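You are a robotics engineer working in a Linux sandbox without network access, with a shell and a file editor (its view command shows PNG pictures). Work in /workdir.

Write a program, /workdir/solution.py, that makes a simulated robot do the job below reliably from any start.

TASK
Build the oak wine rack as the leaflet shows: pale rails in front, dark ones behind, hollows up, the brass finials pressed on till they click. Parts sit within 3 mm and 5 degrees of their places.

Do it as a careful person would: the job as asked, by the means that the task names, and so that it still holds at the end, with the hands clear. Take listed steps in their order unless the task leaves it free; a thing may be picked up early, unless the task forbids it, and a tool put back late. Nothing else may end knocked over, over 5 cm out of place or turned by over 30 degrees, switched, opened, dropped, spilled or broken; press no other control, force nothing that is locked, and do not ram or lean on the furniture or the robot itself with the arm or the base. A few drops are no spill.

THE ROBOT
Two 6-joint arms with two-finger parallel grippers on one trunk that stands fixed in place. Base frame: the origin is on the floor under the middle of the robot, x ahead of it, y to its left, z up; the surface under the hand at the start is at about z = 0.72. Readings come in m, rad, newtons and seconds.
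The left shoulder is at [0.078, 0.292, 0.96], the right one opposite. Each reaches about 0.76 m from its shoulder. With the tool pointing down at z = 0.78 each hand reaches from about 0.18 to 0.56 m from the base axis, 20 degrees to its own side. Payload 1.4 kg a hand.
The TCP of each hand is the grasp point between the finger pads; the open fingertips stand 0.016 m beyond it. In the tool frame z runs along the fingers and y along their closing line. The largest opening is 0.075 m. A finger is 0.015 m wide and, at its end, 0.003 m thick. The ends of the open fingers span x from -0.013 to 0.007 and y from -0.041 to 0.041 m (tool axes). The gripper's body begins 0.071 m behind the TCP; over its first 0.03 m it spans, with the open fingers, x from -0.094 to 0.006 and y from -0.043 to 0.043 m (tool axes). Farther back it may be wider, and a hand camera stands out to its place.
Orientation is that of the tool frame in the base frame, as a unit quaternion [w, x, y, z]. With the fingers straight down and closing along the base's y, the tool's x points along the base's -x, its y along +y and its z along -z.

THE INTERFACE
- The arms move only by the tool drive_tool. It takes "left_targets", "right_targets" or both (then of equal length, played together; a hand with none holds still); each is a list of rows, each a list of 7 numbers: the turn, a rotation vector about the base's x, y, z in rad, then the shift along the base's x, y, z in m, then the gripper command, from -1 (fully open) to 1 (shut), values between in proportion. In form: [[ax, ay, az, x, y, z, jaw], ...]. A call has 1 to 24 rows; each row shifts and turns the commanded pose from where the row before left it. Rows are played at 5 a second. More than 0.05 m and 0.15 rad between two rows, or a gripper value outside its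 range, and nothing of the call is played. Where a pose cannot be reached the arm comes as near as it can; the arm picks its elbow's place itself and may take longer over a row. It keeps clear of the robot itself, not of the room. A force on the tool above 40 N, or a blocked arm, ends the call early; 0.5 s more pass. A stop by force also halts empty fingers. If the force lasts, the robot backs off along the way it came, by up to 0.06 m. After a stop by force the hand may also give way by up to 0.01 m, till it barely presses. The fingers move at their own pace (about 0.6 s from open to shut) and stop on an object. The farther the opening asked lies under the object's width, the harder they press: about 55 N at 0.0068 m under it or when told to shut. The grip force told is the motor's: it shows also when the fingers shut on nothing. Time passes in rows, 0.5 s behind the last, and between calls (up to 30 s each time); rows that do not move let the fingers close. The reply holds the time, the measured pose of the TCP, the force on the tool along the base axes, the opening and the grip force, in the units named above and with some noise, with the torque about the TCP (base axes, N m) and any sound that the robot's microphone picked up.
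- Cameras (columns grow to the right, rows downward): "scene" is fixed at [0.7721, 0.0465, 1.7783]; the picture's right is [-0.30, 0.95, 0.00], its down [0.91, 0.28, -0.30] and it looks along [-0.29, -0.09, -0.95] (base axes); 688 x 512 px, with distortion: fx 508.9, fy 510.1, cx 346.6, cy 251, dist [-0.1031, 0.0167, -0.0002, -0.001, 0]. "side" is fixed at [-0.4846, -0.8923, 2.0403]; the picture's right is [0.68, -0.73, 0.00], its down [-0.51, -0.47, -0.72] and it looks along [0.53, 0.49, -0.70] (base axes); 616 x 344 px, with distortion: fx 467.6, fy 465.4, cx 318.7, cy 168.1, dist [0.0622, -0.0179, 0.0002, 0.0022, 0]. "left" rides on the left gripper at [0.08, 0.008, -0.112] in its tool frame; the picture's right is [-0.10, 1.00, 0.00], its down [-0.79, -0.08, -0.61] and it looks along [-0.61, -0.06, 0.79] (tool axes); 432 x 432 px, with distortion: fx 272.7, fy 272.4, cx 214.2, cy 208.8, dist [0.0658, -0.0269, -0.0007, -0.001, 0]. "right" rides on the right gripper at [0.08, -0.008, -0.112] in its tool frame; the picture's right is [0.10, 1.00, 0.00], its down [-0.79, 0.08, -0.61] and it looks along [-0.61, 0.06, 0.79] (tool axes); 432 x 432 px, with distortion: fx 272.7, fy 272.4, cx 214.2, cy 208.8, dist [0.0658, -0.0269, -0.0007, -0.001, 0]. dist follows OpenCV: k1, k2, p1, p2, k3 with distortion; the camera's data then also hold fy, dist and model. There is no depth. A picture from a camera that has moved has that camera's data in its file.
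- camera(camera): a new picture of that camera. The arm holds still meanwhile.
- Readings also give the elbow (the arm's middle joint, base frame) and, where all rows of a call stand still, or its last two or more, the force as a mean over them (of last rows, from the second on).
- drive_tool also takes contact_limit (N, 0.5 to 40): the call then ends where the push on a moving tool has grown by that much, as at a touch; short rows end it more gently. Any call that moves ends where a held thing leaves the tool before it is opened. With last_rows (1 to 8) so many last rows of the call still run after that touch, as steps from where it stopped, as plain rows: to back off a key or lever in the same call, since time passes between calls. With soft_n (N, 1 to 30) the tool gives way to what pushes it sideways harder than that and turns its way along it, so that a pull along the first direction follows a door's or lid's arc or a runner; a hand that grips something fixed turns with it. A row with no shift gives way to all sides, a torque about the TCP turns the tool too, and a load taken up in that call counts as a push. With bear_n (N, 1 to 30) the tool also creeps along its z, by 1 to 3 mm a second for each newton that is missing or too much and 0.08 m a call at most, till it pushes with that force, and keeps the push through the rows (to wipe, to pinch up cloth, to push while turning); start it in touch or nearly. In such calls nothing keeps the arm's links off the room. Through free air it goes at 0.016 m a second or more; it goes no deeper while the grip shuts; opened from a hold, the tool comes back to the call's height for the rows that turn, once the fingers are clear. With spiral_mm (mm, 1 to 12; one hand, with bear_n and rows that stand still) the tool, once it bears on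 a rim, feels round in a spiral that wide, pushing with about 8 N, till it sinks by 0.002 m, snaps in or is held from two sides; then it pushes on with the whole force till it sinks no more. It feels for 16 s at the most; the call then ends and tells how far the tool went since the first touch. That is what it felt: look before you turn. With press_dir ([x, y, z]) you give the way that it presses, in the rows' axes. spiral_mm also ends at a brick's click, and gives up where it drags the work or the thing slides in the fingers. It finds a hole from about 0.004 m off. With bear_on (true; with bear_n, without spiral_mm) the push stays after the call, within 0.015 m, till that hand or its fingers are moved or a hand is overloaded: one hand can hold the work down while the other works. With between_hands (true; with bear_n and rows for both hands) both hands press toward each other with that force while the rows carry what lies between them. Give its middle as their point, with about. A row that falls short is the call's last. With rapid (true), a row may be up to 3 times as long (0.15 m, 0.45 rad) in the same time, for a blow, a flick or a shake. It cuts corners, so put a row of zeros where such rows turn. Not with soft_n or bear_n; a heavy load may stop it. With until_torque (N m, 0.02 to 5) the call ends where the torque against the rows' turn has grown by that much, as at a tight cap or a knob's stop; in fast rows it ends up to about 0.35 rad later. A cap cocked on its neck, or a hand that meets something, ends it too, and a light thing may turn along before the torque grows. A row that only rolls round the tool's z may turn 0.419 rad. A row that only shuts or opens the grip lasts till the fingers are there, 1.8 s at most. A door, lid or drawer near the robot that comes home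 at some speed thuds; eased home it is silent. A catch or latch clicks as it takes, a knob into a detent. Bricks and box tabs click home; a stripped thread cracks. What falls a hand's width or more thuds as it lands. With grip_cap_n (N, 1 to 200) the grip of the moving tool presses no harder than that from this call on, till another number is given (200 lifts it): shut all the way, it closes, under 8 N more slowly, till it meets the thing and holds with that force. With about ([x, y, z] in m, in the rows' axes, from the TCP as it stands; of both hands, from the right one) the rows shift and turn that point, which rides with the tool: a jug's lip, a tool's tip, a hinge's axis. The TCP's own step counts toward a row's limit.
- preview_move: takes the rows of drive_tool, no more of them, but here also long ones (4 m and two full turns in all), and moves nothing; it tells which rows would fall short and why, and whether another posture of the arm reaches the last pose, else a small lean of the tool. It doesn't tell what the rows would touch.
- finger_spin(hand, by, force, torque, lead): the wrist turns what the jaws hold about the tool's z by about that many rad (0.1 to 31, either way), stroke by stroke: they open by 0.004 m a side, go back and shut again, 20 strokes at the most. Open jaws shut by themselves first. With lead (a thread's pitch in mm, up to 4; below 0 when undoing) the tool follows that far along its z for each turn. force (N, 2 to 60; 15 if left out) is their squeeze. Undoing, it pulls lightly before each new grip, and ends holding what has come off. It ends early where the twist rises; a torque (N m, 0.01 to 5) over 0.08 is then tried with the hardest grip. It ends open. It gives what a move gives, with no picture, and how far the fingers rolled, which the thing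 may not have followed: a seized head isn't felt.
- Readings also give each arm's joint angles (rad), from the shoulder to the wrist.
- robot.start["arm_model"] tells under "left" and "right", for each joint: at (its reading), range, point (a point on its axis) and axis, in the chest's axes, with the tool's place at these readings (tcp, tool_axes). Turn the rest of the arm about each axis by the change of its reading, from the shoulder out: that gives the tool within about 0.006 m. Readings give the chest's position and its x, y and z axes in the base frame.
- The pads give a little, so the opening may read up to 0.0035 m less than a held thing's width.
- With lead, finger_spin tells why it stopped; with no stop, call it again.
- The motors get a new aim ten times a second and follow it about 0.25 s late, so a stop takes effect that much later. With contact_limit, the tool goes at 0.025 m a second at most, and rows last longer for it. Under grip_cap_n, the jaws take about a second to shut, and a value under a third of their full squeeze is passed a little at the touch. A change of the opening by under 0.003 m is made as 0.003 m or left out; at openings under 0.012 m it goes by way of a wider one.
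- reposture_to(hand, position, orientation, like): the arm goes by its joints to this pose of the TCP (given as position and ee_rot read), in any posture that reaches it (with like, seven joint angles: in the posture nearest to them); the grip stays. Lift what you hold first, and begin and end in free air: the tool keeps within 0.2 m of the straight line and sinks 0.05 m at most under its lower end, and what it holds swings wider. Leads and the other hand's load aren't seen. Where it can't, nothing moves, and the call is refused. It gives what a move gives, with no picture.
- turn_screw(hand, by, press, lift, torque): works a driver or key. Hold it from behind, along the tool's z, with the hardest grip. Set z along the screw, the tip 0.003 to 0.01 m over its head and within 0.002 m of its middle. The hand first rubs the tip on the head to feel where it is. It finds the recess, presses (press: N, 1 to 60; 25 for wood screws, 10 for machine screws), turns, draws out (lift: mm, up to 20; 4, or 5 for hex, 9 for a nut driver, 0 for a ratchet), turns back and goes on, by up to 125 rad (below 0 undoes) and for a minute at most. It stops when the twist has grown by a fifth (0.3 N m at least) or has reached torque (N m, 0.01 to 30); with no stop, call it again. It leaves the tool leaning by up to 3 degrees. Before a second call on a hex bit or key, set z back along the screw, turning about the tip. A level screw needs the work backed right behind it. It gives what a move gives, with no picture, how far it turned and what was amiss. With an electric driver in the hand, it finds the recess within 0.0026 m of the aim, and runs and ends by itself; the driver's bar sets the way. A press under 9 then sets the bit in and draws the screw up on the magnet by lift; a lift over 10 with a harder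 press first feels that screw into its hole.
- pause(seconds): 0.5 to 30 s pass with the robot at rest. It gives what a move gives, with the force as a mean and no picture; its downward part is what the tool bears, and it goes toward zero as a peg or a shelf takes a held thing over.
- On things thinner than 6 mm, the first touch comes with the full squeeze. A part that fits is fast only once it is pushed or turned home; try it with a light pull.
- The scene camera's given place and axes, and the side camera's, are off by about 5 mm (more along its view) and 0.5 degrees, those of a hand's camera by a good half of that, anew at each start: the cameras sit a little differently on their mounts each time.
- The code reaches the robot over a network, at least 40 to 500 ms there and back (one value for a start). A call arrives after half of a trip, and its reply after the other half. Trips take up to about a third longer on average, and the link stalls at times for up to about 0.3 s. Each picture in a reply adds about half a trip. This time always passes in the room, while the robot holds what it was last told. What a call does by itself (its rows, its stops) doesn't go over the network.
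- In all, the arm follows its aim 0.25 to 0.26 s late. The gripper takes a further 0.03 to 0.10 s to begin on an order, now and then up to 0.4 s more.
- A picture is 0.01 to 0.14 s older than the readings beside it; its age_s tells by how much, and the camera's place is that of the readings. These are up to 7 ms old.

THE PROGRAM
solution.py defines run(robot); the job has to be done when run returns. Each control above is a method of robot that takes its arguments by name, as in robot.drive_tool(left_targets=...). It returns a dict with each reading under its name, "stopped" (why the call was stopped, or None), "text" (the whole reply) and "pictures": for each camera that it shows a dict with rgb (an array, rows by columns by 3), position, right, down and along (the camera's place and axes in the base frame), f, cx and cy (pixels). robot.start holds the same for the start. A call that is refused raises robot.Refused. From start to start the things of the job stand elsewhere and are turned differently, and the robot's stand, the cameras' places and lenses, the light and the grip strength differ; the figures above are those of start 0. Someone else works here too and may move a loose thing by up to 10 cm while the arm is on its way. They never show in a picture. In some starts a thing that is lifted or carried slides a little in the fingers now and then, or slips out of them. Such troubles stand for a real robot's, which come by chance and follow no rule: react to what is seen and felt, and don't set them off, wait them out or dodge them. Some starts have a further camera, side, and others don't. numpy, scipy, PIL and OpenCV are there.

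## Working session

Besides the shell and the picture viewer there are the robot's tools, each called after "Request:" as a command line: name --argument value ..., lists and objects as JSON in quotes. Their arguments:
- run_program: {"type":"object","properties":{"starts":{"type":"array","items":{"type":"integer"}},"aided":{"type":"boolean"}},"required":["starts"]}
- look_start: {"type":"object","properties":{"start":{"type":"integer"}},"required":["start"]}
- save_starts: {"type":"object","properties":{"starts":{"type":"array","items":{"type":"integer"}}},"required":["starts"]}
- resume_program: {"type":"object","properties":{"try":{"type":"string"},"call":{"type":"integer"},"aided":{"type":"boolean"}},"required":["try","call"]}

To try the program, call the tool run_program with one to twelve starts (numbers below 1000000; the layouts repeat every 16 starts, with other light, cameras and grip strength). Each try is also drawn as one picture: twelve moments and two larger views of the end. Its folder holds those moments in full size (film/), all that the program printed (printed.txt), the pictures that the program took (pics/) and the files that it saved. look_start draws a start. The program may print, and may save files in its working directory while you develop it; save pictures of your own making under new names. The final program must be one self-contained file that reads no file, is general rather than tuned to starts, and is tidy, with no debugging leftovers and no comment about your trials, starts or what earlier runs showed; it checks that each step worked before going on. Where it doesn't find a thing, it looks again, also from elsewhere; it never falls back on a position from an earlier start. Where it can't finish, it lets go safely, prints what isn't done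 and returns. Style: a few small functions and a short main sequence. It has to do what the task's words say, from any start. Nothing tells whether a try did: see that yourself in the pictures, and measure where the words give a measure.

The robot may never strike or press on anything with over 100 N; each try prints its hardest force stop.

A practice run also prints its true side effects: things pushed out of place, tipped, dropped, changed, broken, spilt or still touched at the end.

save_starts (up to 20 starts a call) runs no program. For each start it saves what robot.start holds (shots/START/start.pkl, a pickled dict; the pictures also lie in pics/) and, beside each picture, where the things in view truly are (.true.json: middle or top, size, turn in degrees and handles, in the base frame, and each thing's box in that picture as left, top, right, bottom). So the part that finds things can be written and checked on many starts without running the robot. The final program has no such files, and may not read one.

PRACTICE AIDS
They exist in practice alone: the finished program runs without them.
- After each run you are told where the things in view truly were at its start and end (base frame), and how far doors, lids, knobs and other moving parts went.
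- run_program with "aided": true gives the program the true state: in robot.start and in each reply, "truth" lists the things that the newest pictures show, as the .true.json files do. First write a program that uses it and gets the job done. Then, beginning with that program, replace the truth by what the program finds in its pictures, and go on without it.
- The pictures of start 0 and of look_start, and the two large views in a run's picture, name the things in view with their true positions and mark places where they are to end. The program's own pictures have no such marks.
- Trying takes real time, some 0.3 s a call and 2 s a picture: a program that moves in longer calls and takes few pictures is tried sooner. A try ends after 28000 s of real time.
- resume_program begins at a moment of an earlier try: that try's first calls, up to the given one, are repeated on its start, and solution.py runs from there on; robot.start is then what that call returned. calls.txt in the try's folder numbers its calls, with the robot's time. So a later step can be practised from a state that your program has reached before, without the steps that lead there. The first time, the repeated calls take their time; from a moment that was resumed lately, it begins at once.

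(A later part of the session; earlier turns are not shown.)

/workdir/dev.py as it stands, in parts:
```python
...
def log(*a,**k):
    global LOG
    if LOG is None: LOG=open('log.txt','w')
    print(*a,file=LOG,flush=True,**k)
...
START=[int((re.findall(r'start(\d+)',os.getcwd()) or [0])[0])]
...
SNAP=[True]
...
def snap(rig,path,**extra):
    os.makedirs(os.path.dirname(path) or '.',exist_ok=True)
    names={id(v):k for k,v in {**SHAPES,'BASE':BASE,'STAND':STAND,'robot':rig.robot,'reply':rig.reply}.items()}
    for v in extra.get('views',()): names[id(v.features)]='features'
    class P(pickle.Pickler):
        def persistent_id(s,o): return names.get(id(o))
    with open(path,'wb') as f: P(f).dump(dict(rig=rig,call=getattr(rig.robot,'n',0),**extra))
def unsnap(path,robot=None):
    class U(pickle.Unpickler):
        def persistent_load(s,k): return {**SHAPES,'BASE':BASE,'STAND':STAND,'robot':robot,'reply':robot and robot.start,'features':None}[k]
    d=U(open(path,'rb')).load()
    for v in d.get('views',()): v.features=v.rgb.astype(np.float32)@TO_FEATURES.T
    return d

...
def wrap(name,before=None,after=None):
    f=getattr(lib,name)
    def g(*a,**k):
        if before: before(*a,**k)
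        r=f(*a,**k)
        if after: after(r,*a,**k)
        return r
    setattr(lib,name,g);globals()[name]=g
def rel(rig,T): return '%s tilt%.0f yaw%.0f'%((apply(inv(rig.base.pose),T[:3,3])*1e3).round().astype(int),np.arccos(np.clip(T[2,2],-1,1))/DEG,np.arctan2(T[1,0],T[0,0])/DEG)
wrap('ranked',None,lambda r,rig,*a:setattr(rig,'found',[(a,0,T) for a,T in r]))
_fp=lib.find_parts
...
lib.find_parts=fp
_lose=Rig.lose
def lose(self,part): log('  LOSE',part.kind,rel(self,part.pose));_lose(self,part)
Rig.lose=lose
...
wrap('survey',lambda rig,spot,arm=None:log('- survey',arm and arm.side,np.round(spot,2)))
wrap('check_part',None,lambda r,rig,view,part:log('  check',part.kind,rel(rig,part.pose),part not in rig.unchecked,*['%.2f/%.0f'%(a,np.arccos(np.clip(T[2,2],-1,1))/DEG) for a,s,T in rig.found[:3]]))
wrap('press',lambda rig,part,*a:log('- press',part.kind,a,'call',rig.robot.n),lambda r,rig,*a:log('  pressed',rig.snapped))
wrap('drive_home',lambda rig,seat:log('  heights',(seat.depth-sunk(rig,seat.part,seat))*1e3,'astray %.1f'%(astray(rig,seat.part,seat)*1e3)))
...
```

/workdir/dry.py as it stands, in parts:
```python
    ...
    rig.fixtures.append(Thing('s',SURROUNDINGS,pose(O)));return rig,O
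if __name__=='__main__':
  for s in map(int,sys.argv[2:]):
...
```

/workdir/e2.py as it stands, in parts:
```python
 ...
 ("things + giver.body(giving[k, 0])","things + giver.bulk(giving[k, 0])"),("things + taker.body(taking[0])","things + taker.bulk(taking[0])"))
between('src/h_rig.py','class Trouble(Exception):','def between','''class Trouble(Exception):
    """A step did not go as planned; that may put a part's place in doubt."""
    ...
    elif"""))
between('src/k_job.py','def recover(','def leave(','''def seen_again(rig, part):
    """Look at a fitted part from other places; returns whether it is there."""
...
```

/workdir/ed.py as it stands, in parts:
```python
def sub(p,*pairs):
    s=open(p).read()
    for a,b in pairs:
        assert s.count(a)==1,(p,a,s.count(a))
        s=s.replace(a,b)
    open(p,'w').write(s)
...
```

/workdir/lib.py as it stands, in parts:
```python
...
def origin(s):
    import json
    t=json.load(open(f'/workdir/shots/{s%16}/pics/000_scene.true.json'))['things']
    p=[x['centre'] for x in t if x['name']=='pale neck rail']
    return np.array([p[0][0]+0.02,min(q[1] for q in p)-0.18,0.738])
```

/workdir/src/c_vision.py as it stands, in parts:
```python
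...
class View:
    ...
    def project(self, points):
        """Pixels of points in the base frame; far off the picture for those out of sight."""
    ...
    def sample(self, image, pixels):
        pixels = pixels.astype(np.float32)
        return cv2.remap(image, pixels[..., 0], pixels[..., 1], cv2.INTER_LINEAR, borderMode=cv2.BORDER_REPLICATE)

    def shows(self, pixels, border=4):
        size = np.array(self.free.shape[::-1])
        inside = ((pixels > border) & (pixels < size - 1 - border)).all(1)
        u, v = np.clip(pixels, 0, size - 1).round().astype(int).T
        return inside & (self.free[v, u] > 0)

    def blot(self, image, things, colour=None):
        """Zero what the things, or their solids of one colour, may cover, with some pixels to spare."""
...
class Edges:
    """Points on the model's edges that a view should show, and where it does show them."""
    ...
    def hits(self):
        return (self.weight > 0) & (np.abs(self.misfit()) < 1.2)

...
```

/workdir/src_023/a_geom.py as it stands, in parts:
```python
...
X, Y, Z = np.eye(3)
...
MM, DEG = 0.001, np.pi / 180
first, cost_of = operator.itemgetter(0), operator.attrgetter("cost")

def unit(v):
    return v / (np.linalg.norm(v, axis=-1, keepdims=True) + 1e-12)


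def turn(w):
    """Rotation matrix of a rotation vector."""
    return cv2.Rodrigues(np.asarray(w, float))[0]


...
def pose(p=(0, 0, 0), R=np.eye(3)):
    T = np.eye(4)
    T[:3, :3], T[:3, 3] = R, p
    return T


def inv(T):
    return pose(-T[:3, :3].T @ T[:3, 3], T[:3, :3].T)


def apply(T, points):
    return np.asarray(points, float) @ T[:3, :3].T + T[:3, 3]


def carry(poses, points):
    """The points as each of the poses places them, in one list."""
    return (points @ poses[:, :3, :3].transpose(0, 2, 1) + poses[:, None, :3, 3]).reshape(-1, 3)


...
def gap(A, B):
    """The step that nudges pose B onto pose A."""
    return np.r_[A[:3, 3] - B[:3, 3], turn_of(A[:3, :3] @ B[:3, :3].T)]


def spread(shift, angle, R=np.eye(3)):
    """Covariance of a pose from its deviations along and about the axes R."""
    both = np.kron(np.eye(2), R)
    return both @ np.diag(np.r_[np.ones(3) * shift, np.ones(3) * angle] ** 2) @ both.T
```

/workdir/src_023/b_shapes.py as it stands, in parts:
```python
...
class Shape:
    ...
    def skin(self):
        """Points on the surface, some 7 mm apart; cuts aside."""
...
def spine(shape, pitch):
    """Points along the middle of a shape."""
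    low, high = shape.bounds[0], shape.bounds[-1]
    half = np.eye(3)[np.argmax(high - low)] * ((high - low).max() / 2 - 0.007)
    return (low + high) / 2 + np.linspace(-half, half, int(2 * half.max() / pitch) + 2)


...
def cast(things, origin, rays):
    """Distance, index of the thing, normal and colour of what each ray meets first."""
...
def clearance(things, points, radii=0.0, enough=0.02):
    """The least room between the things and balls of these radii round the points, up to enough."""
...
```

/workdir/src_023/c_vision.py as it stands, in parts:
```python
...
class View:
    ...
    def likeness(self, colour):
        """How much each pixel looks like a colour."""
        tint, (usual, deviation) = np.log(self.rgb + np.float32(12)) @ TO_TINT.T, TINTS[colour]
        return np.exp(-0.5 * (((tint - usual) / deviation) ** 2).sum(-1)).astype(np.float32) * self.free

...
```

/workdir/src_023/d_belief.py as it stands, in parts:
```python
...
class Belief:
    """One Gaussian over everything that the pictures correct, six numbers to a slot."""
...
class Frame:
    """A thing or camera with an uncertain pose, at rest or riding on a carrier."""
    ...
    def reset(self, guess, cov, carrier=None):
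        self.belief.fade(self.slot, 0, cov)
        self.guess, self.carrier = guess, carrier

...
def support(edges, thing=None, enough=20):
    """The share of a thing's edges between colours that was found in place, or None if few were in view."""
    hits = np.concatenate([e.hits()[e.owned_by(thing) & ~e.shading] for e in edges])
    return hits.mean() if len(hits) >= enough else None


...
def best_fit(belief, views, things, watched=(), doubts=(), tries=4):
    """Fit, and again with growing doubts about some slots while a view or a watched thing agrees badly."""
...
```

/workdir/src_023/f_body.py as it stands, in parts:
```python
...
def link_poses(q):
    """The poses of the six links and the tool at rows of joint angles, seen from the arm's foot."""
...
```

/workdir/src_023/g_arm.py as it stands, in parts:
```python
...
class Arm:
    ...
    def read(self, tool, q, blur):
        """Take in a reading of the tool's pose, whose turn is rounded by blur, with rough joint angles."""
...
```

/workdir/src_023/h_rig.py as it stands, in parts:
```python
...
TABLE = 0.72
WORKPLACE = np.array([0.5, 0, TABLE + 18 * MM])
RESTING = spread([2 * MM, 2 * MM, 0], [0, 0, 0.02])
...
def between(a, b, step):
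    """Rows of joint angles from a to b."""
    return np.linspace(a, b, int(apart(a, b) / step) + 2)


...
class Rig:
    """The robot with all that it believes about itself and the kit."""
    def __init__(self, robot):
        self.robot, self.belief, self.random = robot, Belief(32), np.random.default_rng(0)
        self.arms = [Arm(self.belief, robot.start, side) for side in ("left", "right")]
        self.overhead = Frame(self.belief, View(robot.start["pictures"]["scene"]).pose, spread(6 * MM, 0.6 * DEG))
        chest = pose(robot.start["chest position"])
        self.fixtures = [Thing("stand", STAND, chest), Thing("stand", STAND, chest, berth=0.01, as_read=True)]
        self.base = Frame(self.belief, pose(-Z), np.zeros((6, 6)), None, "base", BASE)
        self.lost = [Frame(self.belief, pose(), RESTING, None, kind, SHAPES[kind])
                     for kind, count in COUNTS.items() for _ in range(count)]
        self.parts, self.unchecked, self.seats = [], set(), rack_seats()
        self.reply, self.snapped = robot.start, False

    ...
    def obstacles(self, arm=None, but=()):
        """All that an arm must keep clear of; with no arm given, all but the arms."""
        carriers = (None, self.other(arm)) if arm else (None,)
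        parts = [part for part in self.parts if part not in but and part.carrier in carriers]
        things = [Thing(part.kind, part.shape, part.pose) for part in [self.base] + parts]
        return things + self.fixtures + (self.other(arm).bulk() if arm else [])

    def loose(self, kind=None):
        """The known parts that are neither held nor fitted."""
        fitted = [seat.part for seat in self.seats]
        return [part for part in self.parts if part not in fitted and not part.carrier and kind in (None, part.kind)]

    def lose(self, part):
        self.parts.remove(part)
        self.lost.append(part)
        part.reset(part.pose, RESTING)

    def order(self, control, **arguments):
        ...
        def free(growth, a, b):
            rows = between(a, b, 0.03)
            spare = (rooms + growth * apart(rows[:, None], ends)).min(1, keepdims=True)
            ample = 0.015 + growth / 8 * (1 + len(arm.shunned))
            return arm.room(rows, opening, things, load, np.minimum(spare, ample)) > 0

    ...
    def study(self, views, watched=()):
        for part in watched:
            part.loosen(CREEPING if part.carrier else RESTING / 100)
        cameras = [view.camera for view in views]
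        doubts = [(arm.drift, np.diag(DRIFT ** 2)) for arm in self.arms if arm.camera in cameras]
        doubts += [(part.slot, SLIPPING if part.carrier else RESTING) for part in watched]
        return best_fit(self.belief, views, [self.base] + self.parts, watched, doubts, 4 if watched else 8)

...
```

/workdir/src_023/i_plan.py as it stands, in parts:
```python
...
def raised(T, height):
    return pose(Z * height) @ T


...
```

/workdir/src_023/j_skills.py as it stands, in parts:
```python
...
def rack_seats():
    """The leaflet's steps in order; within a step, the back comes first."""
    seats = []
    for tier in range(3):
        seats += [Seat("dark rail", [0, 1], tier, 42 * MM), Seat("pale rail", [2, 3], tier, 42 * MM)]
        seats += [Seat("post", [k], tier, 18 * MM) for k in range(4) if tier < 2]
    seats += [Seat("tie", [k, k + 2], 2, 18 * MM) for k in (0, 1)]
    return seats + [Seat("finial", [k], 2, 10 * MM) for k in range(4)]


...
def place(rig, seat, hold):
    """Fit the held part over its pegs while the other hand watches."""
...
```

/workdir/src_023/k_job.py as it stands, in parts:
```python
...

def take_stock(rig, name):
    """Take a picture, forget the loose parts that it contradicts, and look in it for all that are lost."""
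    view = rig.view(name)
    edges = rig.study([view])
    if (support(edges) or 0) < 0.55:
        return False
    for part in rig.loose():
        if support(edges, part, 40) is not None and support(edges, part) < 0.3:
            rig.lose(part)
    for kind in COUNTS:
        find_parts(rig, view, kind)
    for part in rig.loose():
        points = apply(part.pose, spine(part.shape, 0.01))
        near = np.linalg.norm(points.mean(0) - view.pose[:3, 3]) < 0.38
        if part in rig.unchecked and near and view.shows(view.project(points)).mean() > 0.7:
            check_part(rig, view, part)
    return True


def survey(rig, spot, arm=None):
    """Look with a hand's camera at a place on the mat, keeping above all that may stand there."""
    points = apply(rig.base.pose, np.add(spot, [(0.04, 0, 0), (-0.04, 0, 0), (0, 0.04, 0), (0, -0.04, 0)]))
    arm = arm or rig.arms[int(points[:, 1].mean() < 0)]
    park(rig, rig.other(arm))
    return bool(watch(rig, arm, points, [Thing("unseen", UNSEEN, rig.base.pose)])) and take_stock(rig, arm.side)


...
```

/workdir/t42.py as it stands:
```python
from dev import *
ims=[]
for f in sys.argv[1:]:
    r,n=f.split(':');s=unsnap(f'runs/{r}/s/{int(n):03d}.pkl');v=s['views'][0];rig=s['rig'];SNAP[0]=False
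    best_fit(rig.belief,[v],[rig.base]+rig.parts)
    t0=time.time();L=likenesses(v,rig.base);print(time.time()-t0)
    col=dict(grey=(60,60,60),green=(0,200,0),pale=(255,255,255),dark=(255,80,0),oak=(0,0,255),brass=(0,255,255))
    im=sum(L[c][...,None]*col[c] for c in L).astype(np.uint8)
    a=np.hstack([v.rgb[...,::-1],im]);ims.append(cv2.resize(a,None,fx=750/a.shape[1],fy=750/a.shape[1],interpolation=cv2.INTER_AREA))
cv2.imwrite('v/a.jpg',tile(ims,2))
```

View /workdir/v/a.jpg

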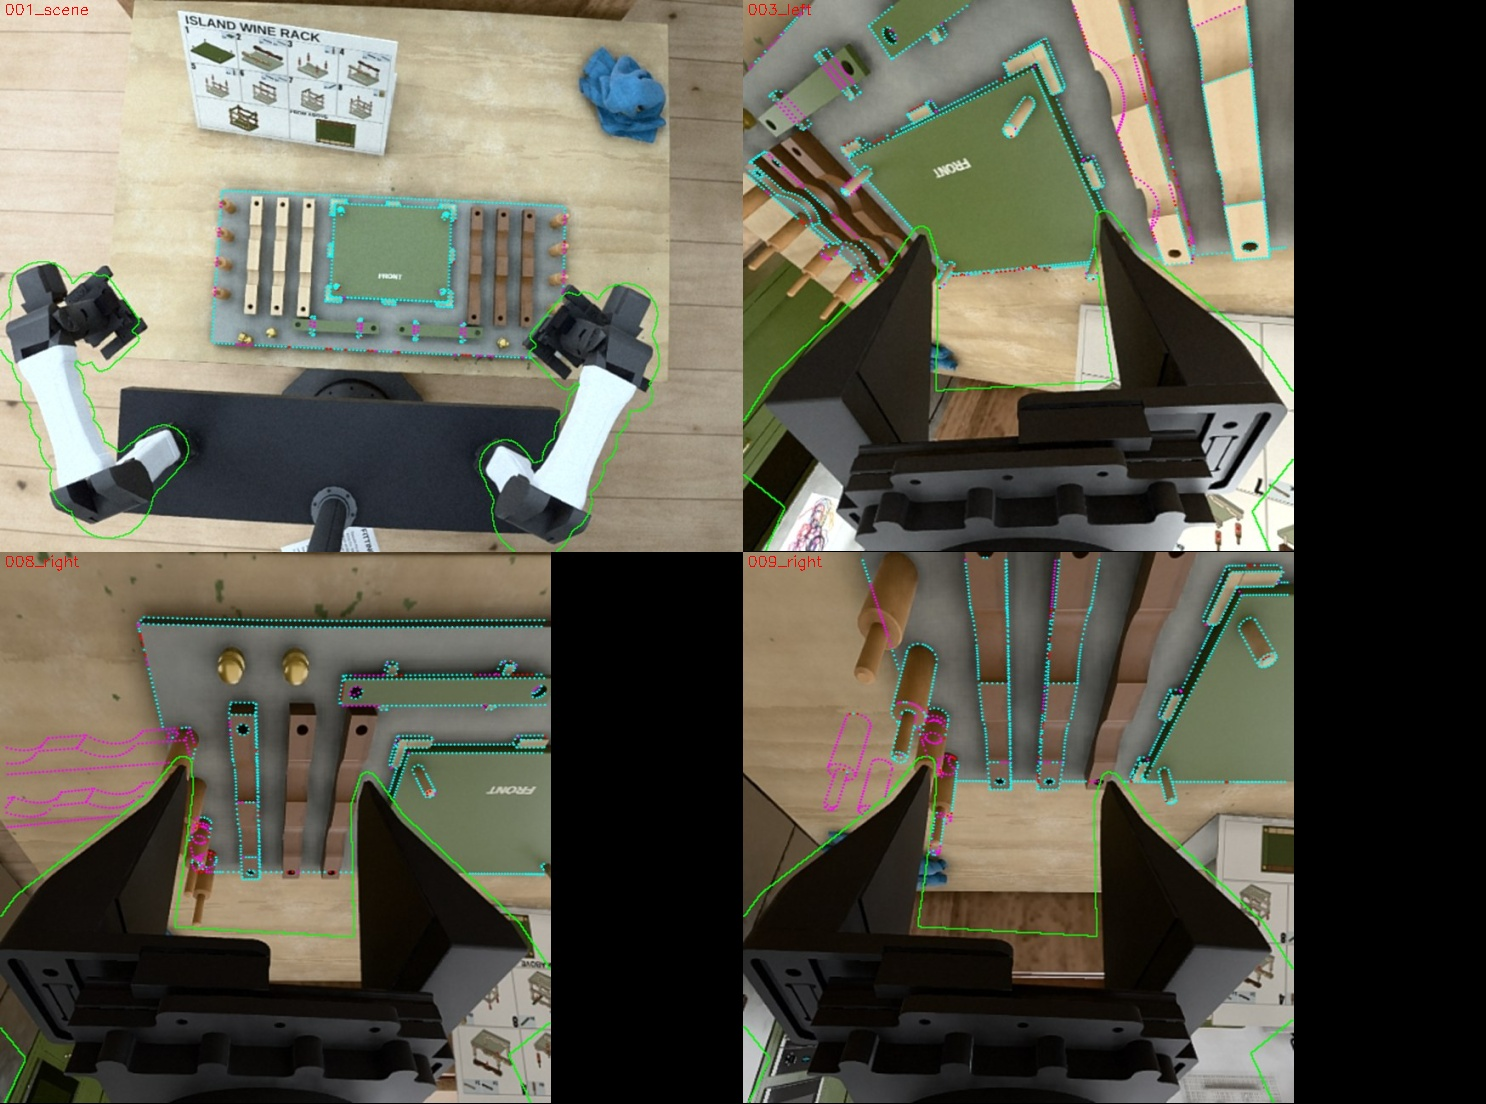

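```bash
cd /workdir && cat > src/h_search.py <<'EOF'
# ---------------------------------------------------------------- finding things

CELL = 3 * MM
GRID = np.moveaxis(np.mgrid[-0.4:0.4:CELL, -0.7:0.7:CELL, 0:1][..., 0], 0, -1)
TO_TINT = np.array([[1 / 3, 1 / 3, 1 / 3], [1, -1, 0], [0, 1, -1]], np.float32)
TINTS = {"grey": [(1.0, 0.0, 0.0), (0.3, 0.02, 0.02)], "green": [(0.64, -0.068, 0.24), (0.22, 0.02, 0.07)],
         "pale": [(1.15, 0.178, 0.192), (0.34, 0.028, 0.03)], "dark": [(0.57, 0.209, 0.169), (0.23, 0.045, 0.05)],
         "oak": [(0.68, 0.281, 0.307), (0.24, 0.045, 0.05)], "brass": [(0.76, 0.171, 0.425), (0.35, 0.05, 0.11)]}
RAIL_RESTS = {0: [0], 90: [0, 180], 180: [0]}
RESTS = {"dark rail": RAIL_RESTS, "pale rail": RAIL_RESTS, "post": {0: [0], 90: [0, 180]}, "tie": {0: [0], 90: [0]},
         "finial": {0: [0], 90: range(0, 360, 45), 180: [0]}}
ROLLS = {"dark rail": range(0, 360, 45), "pale rail": range(0, 360, 45), "tie": range(0, 180, 30)}


def off_mat(points):
    """How far points in the base's frame lie beyond the mat's edge."""
    return (np.abs(points[..., :2] + [0.045, 0]) - [0.165, 0.374]).max(-1)


def density(tint, usual, deviation):
    return (1 + (((tint - usual) / deviation) ** 2).sum(-1) / 8) ** -5.5 / np.prod(deviation)


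def likenesses(view, base):
    """How likely each pixel has each colour of the kit; the mat tells the light's tint, the table the background."""
    eye, shown = apply(inv(base.pose), view.pose[:3, 3]), view.free > 0
    rays = view.rays(np.argwhere(view.free >= 0)[:, ::-1] * 1.0).reshape(view.rgb.shape) @ base.pose[:3, :3]
    outside = off_mat(eye + rays * eye[2] / np.maximum(-rays[..., 2:], 0.01))
    rgb = cv2.GaussianBlur(view.rgb.astype(np.float32), (0, 0), 0.7)
    mat = np.vstack([rgb[shown & (outside < 0)], PALETTE["grey"]])
    warmth = (mat[:, 0] - mat[:, 2]) / (mat.mean(1) + 30)
    tint = rgb / np.median(mat[warmth < np.percentile(warmth, 12) + 0.05], 0) @ TO_TINT.T
    table = np.vstack([tint[shown & (0.02 < outside) & (outside < 0.12)], TINTS["grey"][0]])
    usual = np.median(table, 0)
    background = density(tint, usual, np.median(np.abs(table - usual), 0) + (0.1, 0.02, 0.02)) * (outside > 0)
    densities = {colour: density(tint, *TINTS[colour]) for colour in TINTS}
    total = sum(densities.values()) + background + 10
    return {colour: (share / total).astype(np.float32) for colour, share in densities.items()}


class Record(View):
    """A view that is kept for the search, with its camera fixed where it was."""

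    def __init__(self, view, base):
        vars(self).update(vars(view), camera=self, likeness=likenesses(view, base), clue=None)

    def motion(self):
        return 0

    def seek(self, colour, known):
        """Mark the pixels that may show an unknown thing of this colour, and those that can tell at all."""
        telling = np.pad(self.blot(self.free.astype(np.float32), known, colour)[1:-1, 1:-1], 1)
        self.clue = np.dstack([self.likeness[colour] * telling, telling])

    def sharpness(self, points):
        """How large and how fully it shows the points."""
        return self.shows(self.project(points)).mean() ** 2 / np.linalg.norm(points.mean(0) - self.pose[:3, 3])


def scan(view, likeness, points, yaws, around, width):
    """Poses near a place at which the points, turned by some yaw, lie on patches of that width; the best first."""
    cells = GRID + around

    @functools.lru_cache(None)
    def layer(height):
        pixels = view.project(cells.reshape(-1, 3) + Z * height)
        image = view.sample(likeness, pixels.reshape(*cells.shape[:2], 2))
        image *= view.shows(pixels, 0).reshape(image.shape)
        return cv2.GaussianBlur(image, (0, 0), 1.7) - cv2.GaussianBlur(image, (0, 0), width / CELL)

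    scores = np.array([sum(np.roll(layer(round(z, 3)), (-round(x / CELL), -round(y / CELL)), (0, 1))
                           for x, y, z in points @ turn(Z * yaw).T) for yaw in yaws]) / len(points)
    best = scores.max(0)
    peaks = np.argwhere((best >= cv2.dilate(best, np.ones((11, 11)))) & (best > 0.1))
    peaks = peaks[np.argsort(-best[tuple(peaks.T)])]
    return [pose(cells[i, j], turn(Z * yaws[scores[:, i, j].argmax()])) for i, j in peaks]


def find_base(rig, view):
    """Find the base board by its colour and fit the mat round it; it then fixes the frame for all else."""
    red, green, blue = np.moveaxis(view.rgb.astype(np.float32), 2, 0)
    greenness = np.clip(20 * (green - np.maximum(red, blue)) / (green + 30), 0, 1)
    points = np.array(list(itertools.product(np.linspace(-92, 92, 9), np.linspace(-117, 117, 11), [16]))) * MM
    for T in scan(view, greenness, points, np.arange(-60, 61, 2) * DEG, WORKPLACE, 0.15)[:3]:
        rig.base.reset(T, spread([5 * MM, 5 * MM, 0], [0, 0, 1.5 * DEG]))
        if (support(best_fit(rig.belief, [view], [rig.base], doubts=[(rig.base.slot, RESTING)])) or 0) > 0.55:
            rig.belief.fix(rig.base.slot)
            return True
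    return False


def at_rest(shape, tilt):
    """The pose of a shape that lies on level ground, tipped about its x."""
    T = pose(R=turn(X * tilt * DEG))
    return raised(T, -apply(T, shape.bounds)[:, 2].min())


def floor_under(rig, shape, T):
    """The height of the highest of table, mat and board under a shape."""
    points = apply(T, spine(shape, 0.004)) * [1, 1, 0] + 2 * Z
    return max(2 - min(cast([rig.base], point, -Z[None])[0][0] for point in points), rig.base.pose[2, 3] - 0.018)


def overlaps(rig, shape, T):
    return clearance(rig.obstacles(), apply(T, spine(shape, 0.01))) < -0.002


def patches(rig, record, kind, count):
    """Rough poses, within the arms' reach, in which a part would cover unexplained patches of its colour."""
    shape, eye, found = SHAPES[kind], record.pose[:3, 3], []
    for tilt in (0, 90) if kind == "post" else (0,):
        points = apply(at_rest(shape, tilt), spine(shape, 0.022))
        yaws = np.arange(0, np.pi, CELL / (np.abs(points[:, :2]).max() + 0.001))
        peaks = [T @ at_rest(shape, tilt) for T in scan(record, record.clue[..., 0], points, yaws, rig.base.pose[:3, 3], 0.02)]
        for T in [T for T in peaks if T[0, 3] > 0.2 and min(np.linalg.norm(gap(T, arm.foot)[:3]) for arm in rig.arms) < 0.75][:count]:
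            rise = floor_under(rig, shape, T) - rig.base.pose[2, 3]
            found.append(pose((eye - T[:3, 3]) * rise / (eye[2] - T[2, 3])) @ T)
    return found


def fullness(records, shape, poses):
    """For each pose, how much of the shape would lie on its colour, as far as the pictures can tell."""
    points = carry(poses, shape.skin[::len(shape.skin) // 40 + 1])
    clues = sum(record.sample(record.clue, record.project(points).reshape(len(poses), -1, 2)) for record in records)
    return clues[..., 0].mean(1) / (clues[..., 1].mean(1) + 0.5)


def resting_ways(rig, kind, T):
    """The poses in which a part can rest on level ground at about this place."""
    shape = SHAPES[kind]
    ground = pose([*T[:2, 3], floor_under(rig, shape, T)], turn(Z * np.arctan2(T[1, 0], T[0, 0])))
    return [ground @ pose(R=turn(Z * yaw * DEG)) @ at_rest(shape, tilt)
            for tilt, yaws in RESTS[kind].items() for yaw in yaws]


def leaning_ways(rig, kind, T):
    """Poses round this one, at any height and slant, in which a part would match its colour in all pictures."""
    shape, poses = SHAPES[kind], T[None]
    sight, swing = unit(rig.records[-1].pose[:3, 3] - T[:3, 3]), 0.04 / np.abs(shape.bounds).max()
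    for size in (1, 0.7, 0.5, 0.3, 0.2, 0.1, 0.05):
        noise, more = rig.random.normal(size=(1200, 7)) * size, poses[np.arange(1200) % len(poses)]
        more[:, :3, 3] += 0.015 * noise[:, :3] + 0.04 * noise[:, 6:] * sight
        more[:, :3, :3] = Rotation.from_rotvec(swing * noise[:, 3:6]).as_matrix() @ more[:, :3, :3]
        poses = np.vstack([poses, more[more[:, 2, 3] > TABLE - 0.01]])
        poses = poses[np.argsort(-fullness(best_records(rig, shape, poses[0], 5), shape, poses))[:20]]
    middle = pose(shape.bounds.mean(0))
    return [poses[0] @ middle @ pose(R=turn(X * roll * DEG)) @ inv(middle) for roll in ROLLS.get(kind, (0, 180))]


def best_records(rig, shape, T, count):
    points = apply(T, spine(shape, 0.01))
    return sorted(rig.records, key=lambda record: -record.sharpness(points))[:count]


def fit_alone(part, views, known):
    """Fit one part among the known things; returns how well its edges agree."""
    edges = fit(part.belief, views, lambda view, _: Edges(view, [part], 2, known), (7, 4, 2.5, 2))
    weights = [np.where(e.shading, 0.5, 1) * min(1, 60 / (len(e.shading) + 1)) for e in edges]
    return sum(e.hits() @ weight for e, weight in zip(edges, weights)) / (sum(map(np.sum, weights)) + 4)


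@dataclass
class Finding:
    pose: np.ndarray
    doubt: np.ndarray
    agreement: float
    score: float


def try_pose(rig, kind, T, resting):
    """Fit a part to the best pictures from a guessed pose; the likelier ways to lie score a little higher."""
    shape = SHAPES[kind]
    swing = min(0.3, 4 * MM / np.abs(shape.bounds).max())
    doubt = spread([3 * MM, 3 * MM, 0.3 * MM], [0.003, 0.003, swing])
    if not resting:
        doubt = spread(3 * MM, [0.2 if kind in ROLLS else swing, swing, swing], T[:3, :3])
    part, records = Frame(Belief(1), T, doubt, None, kind, shape), best_records(rig, shape, T, 3)
    agreement = fit_alone(part, records, rig.obstacles())
    agreement *= min(1, fullness(records, shape, part.pose[None])[0] / 0.25)
    return Finding(part.pose, doubt, agreement, agreement + resting * (0.06 + 0.04 * (T[2, 2] > 0.9)))


def examine(rig, kind, T):
    """The best way for a part to rest at about this pose and, unless that is convincing, to lean there."""
    found = [max((try_pose(rig, kind, way, True) for way in resting_ways(rig, kind, T)), key=score_of)]
    if found[0].agreement < 0.78 and len(rig.records) > 1:
        found.append(max((try_pose(rig, kind, way, False) for way in leaning_ways(rig, kind, T)), key=score_of))
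    return found


def find_parts(rig, view, kind):
    """Settle anew where the lost and unchecked parts of a kind lie; one that is not found keeps the best hint."""
    shape, newest = SHAPES[kind], rig.records[-1]
    unsure = [part for part in rig.lost + rig.unchecked if part.kind == kind]
    if not unsure:
        return
    newest.seek(shape.solids[0].colour, rig.obstacles())
    spots = patches(rig, newest, kind, sum(part in rig.lost for part in unsure) + 1)
    unsure = [part for part in unsure if part in rig.lost or newest.sharpness(apply(part.pose, spine(shape, 0.01))) > 1]
    for part in unsure:
        if part in rig.parts:
            spots.append(part.pose)
            rig.lose(part)
    for record in rig.records:
        record.seek(shape.solids[0].colour, rig.obstacles())
    for found in sorted((found for T in spots for found in examine(rig, kind, T)), key=score_of, reverse=True):
        if unsure and found.agreement > 0.3 and not overlaps(rig, shape, found.pose):
            part = unsure.pop()
            part.reset(found.pose, found.doubt)
            if found.agreement > 0.6:
                fit_alone(part, [view], rig.obstacles())
                rig.lost.remove(part)
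                rig.parts.append(part)
                if len(rig.records) < 2 or best_records(rig, shape, part.pose, 1)[0].sharpness(apply(part.pose, spine(shape, 0.01))) < 2:
                    rig.unchecked.append(part)
EOF
python3 - <<'EOF'
from ed import *
sub('src/a_geom.py',('first, cost_of = operator.itemgetter(0), operator.attrgetter("cost")','first, cost_of, score_of = operator.itemgetter(0), operator.attrgetter("cost"), operator.attrgetter("score")'))
sub('src/h_rig.py',("self.parts, self.unchecked, self.seats = [], set(), rack_seats()","self.parts, self.unchecked, self.records, self.seats = [], [], [], rack_seats()"),
("""        self.parts.remove(part)
        self.lost.append(part)
""","""        self.parts.remove(part)
        self.unchecked = [other for other in self.unchecked if other is not part]
        self.lost.append(part)
"""))
between('src/k_job.py','def take_stock','def survey','''def take_stock(rig, name):
    """Take a picture, forget the loose parts that it contradicts, and look in it for all that are lost."""
    view = rig.view(name)
    edges = rig.study([view])
    if name == "scene":
        rig.records.clear()
    if (support(edges) or 0) < 0.55:
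        return False
    for part in rig.loose():
        if part not in rig.unchecked and support(edges, part, 40) is not None and support(edges, part) < 0.3:
            rig.lose(part)
    rig.records.append(Record(view, rig.base))
    for kind in COUNTS:
        find_parts(rig, view, kind)
    return True


''')
between('dev.py',"wrap('ranked'","_lose=Rig.lose","""_ex=lib.examine
FOUND=[]
def ex(rig,kind,T):
    r=_ex(rig,kind,T);FOUND.extend((f,i) for i,f in enumerate(r));return r
lib.examine=ex
_fp=lib.find_parts
def fp(rig,views,kind):
    old=[p for p in rig.parts if p not in rig.unchecked];FOUND.clear();t0=time.process_time();QUIET[0]=1;_fp(rig,views,kind);QUIET[0]=0
    F=sorted(FOUND,key=lambda x:-x[0].score)
    def ag(p):
        f,i=min(F,key=lambda x:np.linalg.norm(gap(x[0].pose,p.guess)));return '%.2f%s'%(f.agreement,'L'*i) if np.linalg.norm(gap(f.pose,p.guess))<1e-6 else '-'
    new=[p for p in rig.parts if p.kind==kind and p not in old]
    if F and new: log('  found',kind+' %.0fs'%(time.process_time()-t0),*[ag(p)+'?'*(p in rig.unchecked)+' '+rel(rig,p.pose) for p in new],sep=' | ')
    elif any(p.kind==kind for p in rig.lost): log('  none',kind+' %.0fs'%(time.process_time()-t0),*['%.2f%s %s'%(f.agreement,'L'*i,rel(rig,f.pose)) for f,i in F[:2]],sep=' | ')
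lib.find_parts=fp
QUIET=[0]
""")
sub('dev.py',("def lose(self,part): log('  LOSE',part.kind,rel(self,part.pose));_lose(self,part)","def lose(self,part): QUIET[0] or log('  LOSE',part.kind,rel(self,part.pose));_lose(self,part)"))
between('dev.py',"wrap('check_part'","wrap('press'","")
sub('dev.py',("    names={id(v):k","    keep,rig.records=rig.records,[]\n    names={id(v):k"),("**extra))\n","**extra))\n    rig.records=keep\n"))
sub('dev.py',("    for v in d.get('views',()): v.features","    d['rig'].unchecked=list(d['rig'].unchecked);d['rig'].records=[]\n    for v in d.get('views',()): v.features"))
EOF
python3 t42.py 023_start52:1 023_start52:9 023_start5:180 023_start5:178 023_start18:160 023_start31:200 023_start33:220 021_start46:3
```

```text
0.22989630699157715
0.09195637702941895
0.1030728816986084
0.10382676124572754
0.10337996482849121
0.1016397476196289
0.08747100830078125
0.09591364860534668
```

View /workdir/v/a.jpg

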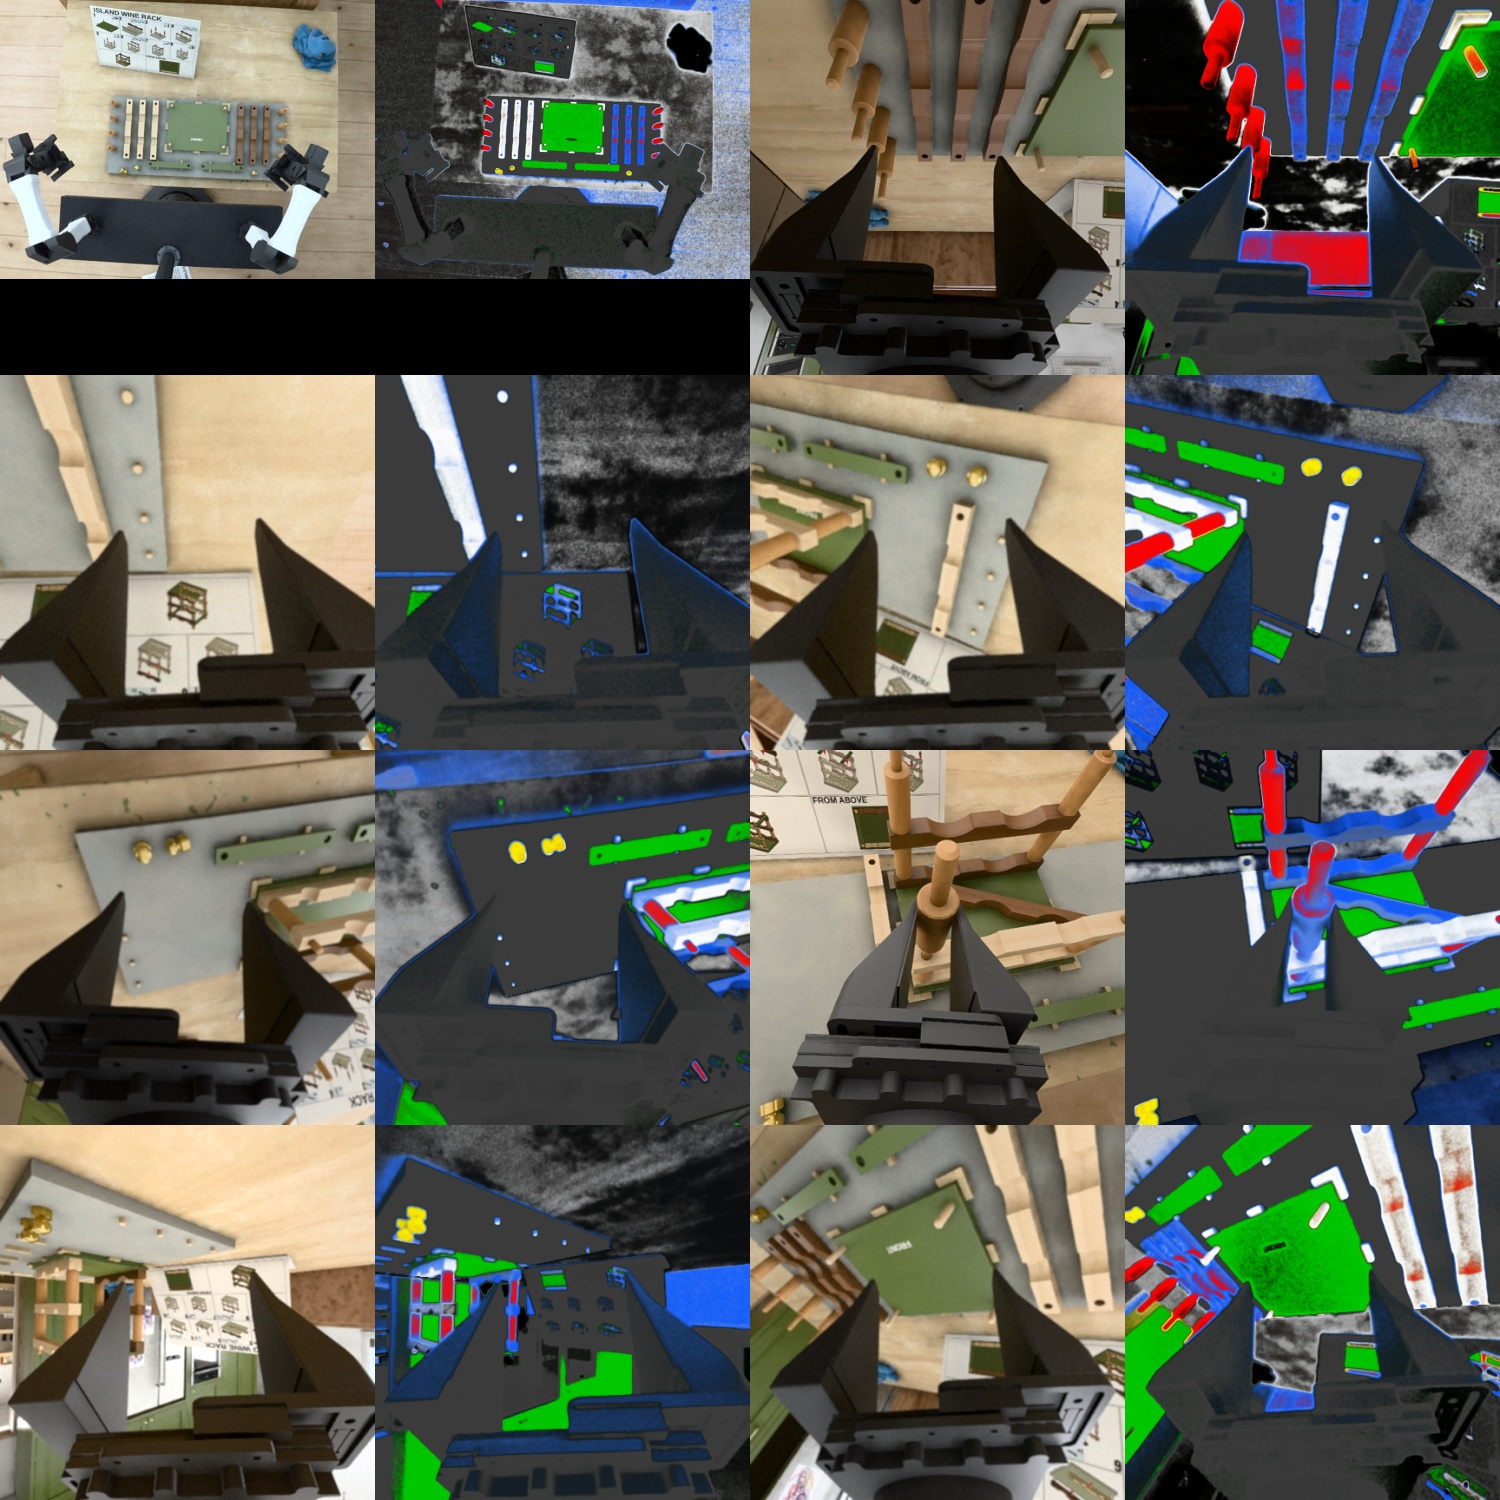

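```bash
cd /workdir && cat > t43.py <<'EOF'
"""replay recorded stock-taking looks: run:from-to"""
import dev
from dev import *
V='-v' in sys.argv
dev.log=lambda *a,**k: V and print(*a,**k)
dev.dump=lambda *a:None
SNAP[0]=False
def replay(r,ns,start):
    dev.START[0]=start;rig=None;t0=time.process_time()
    for n in ns:
        s=unsnap(f'runs/{r}/s/{n:03d}.pkl');v=s['views'][0];old=s['rig']
        if s['watched']: break
        name=next((a.side for a in old.arms if a.camera is v.camera),'scene')
        if rig is None:
            rig=old;rig.robot=type('R',(),dict(truth=s['truth'],n=0))();rig.unchecked=[p for p in rig.unchecked if p in rig.parts]
        else:
            for a,b in zip(rig.arms,old.arms):
                a.read(a.foot@link_poses(b.q)[6,0],b.q,0.0002);a.opening=b.opening
            v.camera=next((a.camera for a in rig.arms if a.side==name),rig.overhead);v.pose=v.camera.pose
        rig.view=lambda name:v
        lib.take_stock(rig,name)
        if not rig.lost and not rig.unchecked: break
    O=origin(start);out=[]
    for p in rig.loose():
        if p.kind!='finial' and s['truth']:
            c=apply(inv(rig.base.pose)@p.pose,p.shape.bounds.mean(0))+O;x=min(s['truth'],key=lambda x:np.linalg.norm(x['centre']-c));d=(c-x['centre'])*1e3
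            tilt=np.arccos(np.clip(p.pose[2,2],-1,1))/DEG
            if np.linalg.norm(d)>2.5 or x.get('tilt'): out.append('%s err %s tilt %.0f true %s'%(p.kind,d.round(1),tilt,x.get('tilt')))
        elif p.kind=='finial' and (p.pose[2,2]<0.99 or abs(apply(inv(rig.base.pose),p.pose[:3,3])[0]+0.183)>0.003): out.append('finial '+rel(rig,p.pose))
    print(r,ns[0],'->',n,'%.0fs'%(time.process_time()-t0),'lost',[p.kind for p in rig.lost],'unchecked',[p.kind for p in rig.unchecked],*out,sep=' | ',flush=True)
    return rig
if __name__=='__main__':
  for a in sys.argv[1:]:
    if ':' in a:
        r,ns=a.split(':');lo,hi=map(int,ns.split('-'));replay(r,list(range(lo,hi+1)),int(r.split('start')[1]))
EOF
python3 t43.py -v 023_start52:1-9 2>&1 | cut -c1-330
```

```text
 look#0 ['scene'] [0.87]
  found | dark rail 1s | 0.86? [ -20 -291   12] tilt0 yaw180 | 0.83? [ -20 -235   12] tilt0 yaw-0 | 0.82? [ -23 -179   12] tilt180 yaw-0
  found | pale rail 1s | 0.89? [-20 180  12] tilt0 yaw180 | 0.88? [-19 291  12] tilt0 yaw180 | 0.87? [-19 236  12] tilt0 yaw-0
  found | post 3s | 0.81? [-43 352  34] tilt0 yaw0 | 0.78? [-105  351   34] tilt0 yaw0 | 0.72? [ 81 351  34] tilt0 yaw0 | 0.68? [ 18 351  34] tilt0 yaw-0 | 0.68? [  80 -351   34] tilt0 yaw0 | 0.66? [ -43 -352   34] tilt0 yaw179 | 0.64? [  18 -352   34] tilt0 yaw0
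  found | tie 1s | 0.71? [-162 -110   13] tilt0 yaw90
  found | finial 1s | 0.86? [-181 -244   15] tilt0 yaw-1 | 0.82? [-182  245   15] tilt0 yaw0 | 0.75? [-199  300   11] tilt90 yaw157
 look#0 ['left'] [0.87] l d[ 10.1   -2.85   0.73   7.31 -26.62 -51.79]
  found | dark rail 2s | -? [ -20 -291   12] tilt0 yaw180 | -? [ -20 -236   12] tilt0 yaw-0 | -? [ -23 -179   12] tilt180 yaw-0
  found | pale rail 2s | 0.91? [-19 291  12] tilt0 yaw180 | 0.90? [-19 235  12] tilt0 yaw-0 | 0.85? [-19 180  12] tilt0 yaw180
  found | post 1s | -? [ 81 351  34] tilt0 yaw-0 | -? [  80 -351   34] tilt0 yaw0 | -? [ -43 -352   34] tilt0 yaw179 | -? [  19 -352   34] tilt0 yaw0 | 0.82 [ 19 351  34] tilt0 yaw-0 | 0.82 [-43 351  34] tilt0 yaw0 | 0.78 [-105  350   34] tilt0 yaw-0
  found | tie 1s | -? [-162 -110   13] tilt0 yaw90 | 0.71? [-162  109   13] tilt0 yaw90
  found | finial 3s | 0.87? [-182 -244   15] tilt0 yaw-1 | 0.85 [-182  245   15] tilt0 yaw1 | 0.77 [-199  297   11] tilt90 yaw-23
 look#0 ['left'] [0.82] l d[ 7.8   7.46 -2.76 23.62 -9.98  0.46]
  found | dark rail 3s | 0.83? [ -20 -181   12] tilt0 yaw-1 | 0.79? [ -20 -292   12] tilt0 yaw179 | 0.76? [ -20 -237   12] tilt0 yaw-1
  found | pale rail 3s | -? [-20 291  12] tilt0 yaw180 | 0.93? [-20 236  12] tilt0 yaw-0 | 0.85 [-20 180  12] tilt0 yaw180
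  found | post 4s | -? [ 81 351  34] tilt0 yaw-0 | 0.78? [-104 -373   34] tilt0 yaw7 | 0.76? [-105 -361   34] tilt0 yaw0 | 0.69? [  80 -352   34] tilt0 yaw0 | 0.63? [ -44 -351   34] tilt0 yaw179
  found | tie 1s | -? [-163  110   13] tilt0 yaw90 | 0.84 [-163 -110   13] tilt0 yaw90
  found | finial 2s | -? [-183 -243   15] tilt0 yaw-0
 look#0 ['left'] [0.9] l d[ 0.98  1.1   0.3   0.77 -5.27 -0.97]
  found | dark rail 2s | -? [ -20 -181   12] tilt0 yaw-0 | -? [ -20 -292   12] tilt0 yaw179 | -? [ -20 -237   12] tilt0 yaw-1
  found | pale rail 2s | 0.93 [-20 236  12] tilt0 yaw-0 | 0.91 [-20 292  12] tilt0 yaw180
  found | post 1s | -? [ 81 352  34] tilt0 yaw-0 | -? [-104 -373   34] tilt0 yaw7 | -? [-105 -361   34] tilt0 yaw0 | -? [  80 -352   34] tilt0 yaw0 | -? [ -44 -351   34] tilt0 yaw179
  found | tie 2s | 0.72 [-163  110   13] tilt0 yaw90
  found | finial 2s | -? [-183 -243   15] tilt0 yaw-0
 look#0 ['left'] [0.89] l d[-1.38  0.04 -0.91  1.16  5.12 -1.21]
  found | dark rail 2s | -? [ -20 -181   12] tilt0 yaw-1 | -? [ -20 -292   12] tilt0 yaw179 | -? [ -20 -237   12] tilt0 yaw-1
  found | post 2s | -? [-104 -373   34] tilt0 yaw7 | -? [-105 -361   34] tilt0 yaw0 | -? [  80 -352   34] tilt0 yaw0 | -? [ -44 -352   34] tilt0 yaw179 | 0.84? [ 80 352  34] tilt0 yaw-0
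  found | finial 2s | -? [-183 -243   15] tilt0 yaw-0
 look#0 ['right'] [0.84] r d[  6.19  -0.57  -1.45 -10.5  -17.04  62.63]
  found | dark rail 3s | 0.86 [ -20 -292   12] tilt0 yaw180 | 0.84 [ -20 -236   12] tilt0 yaw-0 | 0.84 [ -20 -180   12] tilt0 yaw-0
  found | post 3s | -? [-104 -373   34] tilt0 yaw7 | -? [-105 -361   34] tilt0 yaw0 | 0.79? [ 80 352  34] tilt0 yaw-0 | 0.66? [ -44 -352   34] tilt0 yaw179 | 0.65 [  80 -351   34] tilt0 yaw0
  found | finial 3s | 0.83 [-183 -245   15] tilt0 yaw8
 look#0 ['right'] [0.9] r d[  4.89  -4.02   0.43 -10.44  -0.97  -0.44]
  found | post 2s | -? [-104 -373   34] tilt0 yaw7 | -? [-105 -361   34] tilt0 yaw0 | -? [ -44 -352   34] tilt0 yaw179 | 0.82? [ 80 353  34] tilt0 yaw-0
  none | finial 3s | 0.02 [-70 131  15] tilt0 yaw-1 | 0.11L [  88 -116   19] tilt125 yaw32
 look#0 ['right'] [0.87] r d[-1.11  1.47  0.32  2.38  3.16  1.2 ]
  found | post 2s | -? [-106 -353   34] tilt0 yaw0 | -? [ -44 -352   34] tilt0 yaw179 | -? [ 80 353  34] tilt0 yaw-0 | 0.75L [  18 -352   34] tilt2 yaw93
  none | finial 2s | 0.54 [-183 -300   15] tilt0 yaw-1 | 0.56L [-174 -304   -6] tilt25 yaw80
 look#0 ['right'] [0.94] r d[ 0.33  0.16  0.07 -0.25 -0.46  0.92]
  found | post 3s | -? [ 80 353  34] tilt0 yaw-0 | 0.85 [-106 -352   34] tilt0 yaw-0 | 0.73 [ -44 -352   34] tilt0 yaw179
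  none | finial 3s | 0.15 [  80 -117   27] tilt90 yaw130 | 0.01 [ -84 -111   73] tilt0 yaw-0
023_start52 | 1 | -> | 9 | 74s | lost | ['finial'] | unchecked | ['post'] | finial [-200  299   11] tilt90 yaw-23
```

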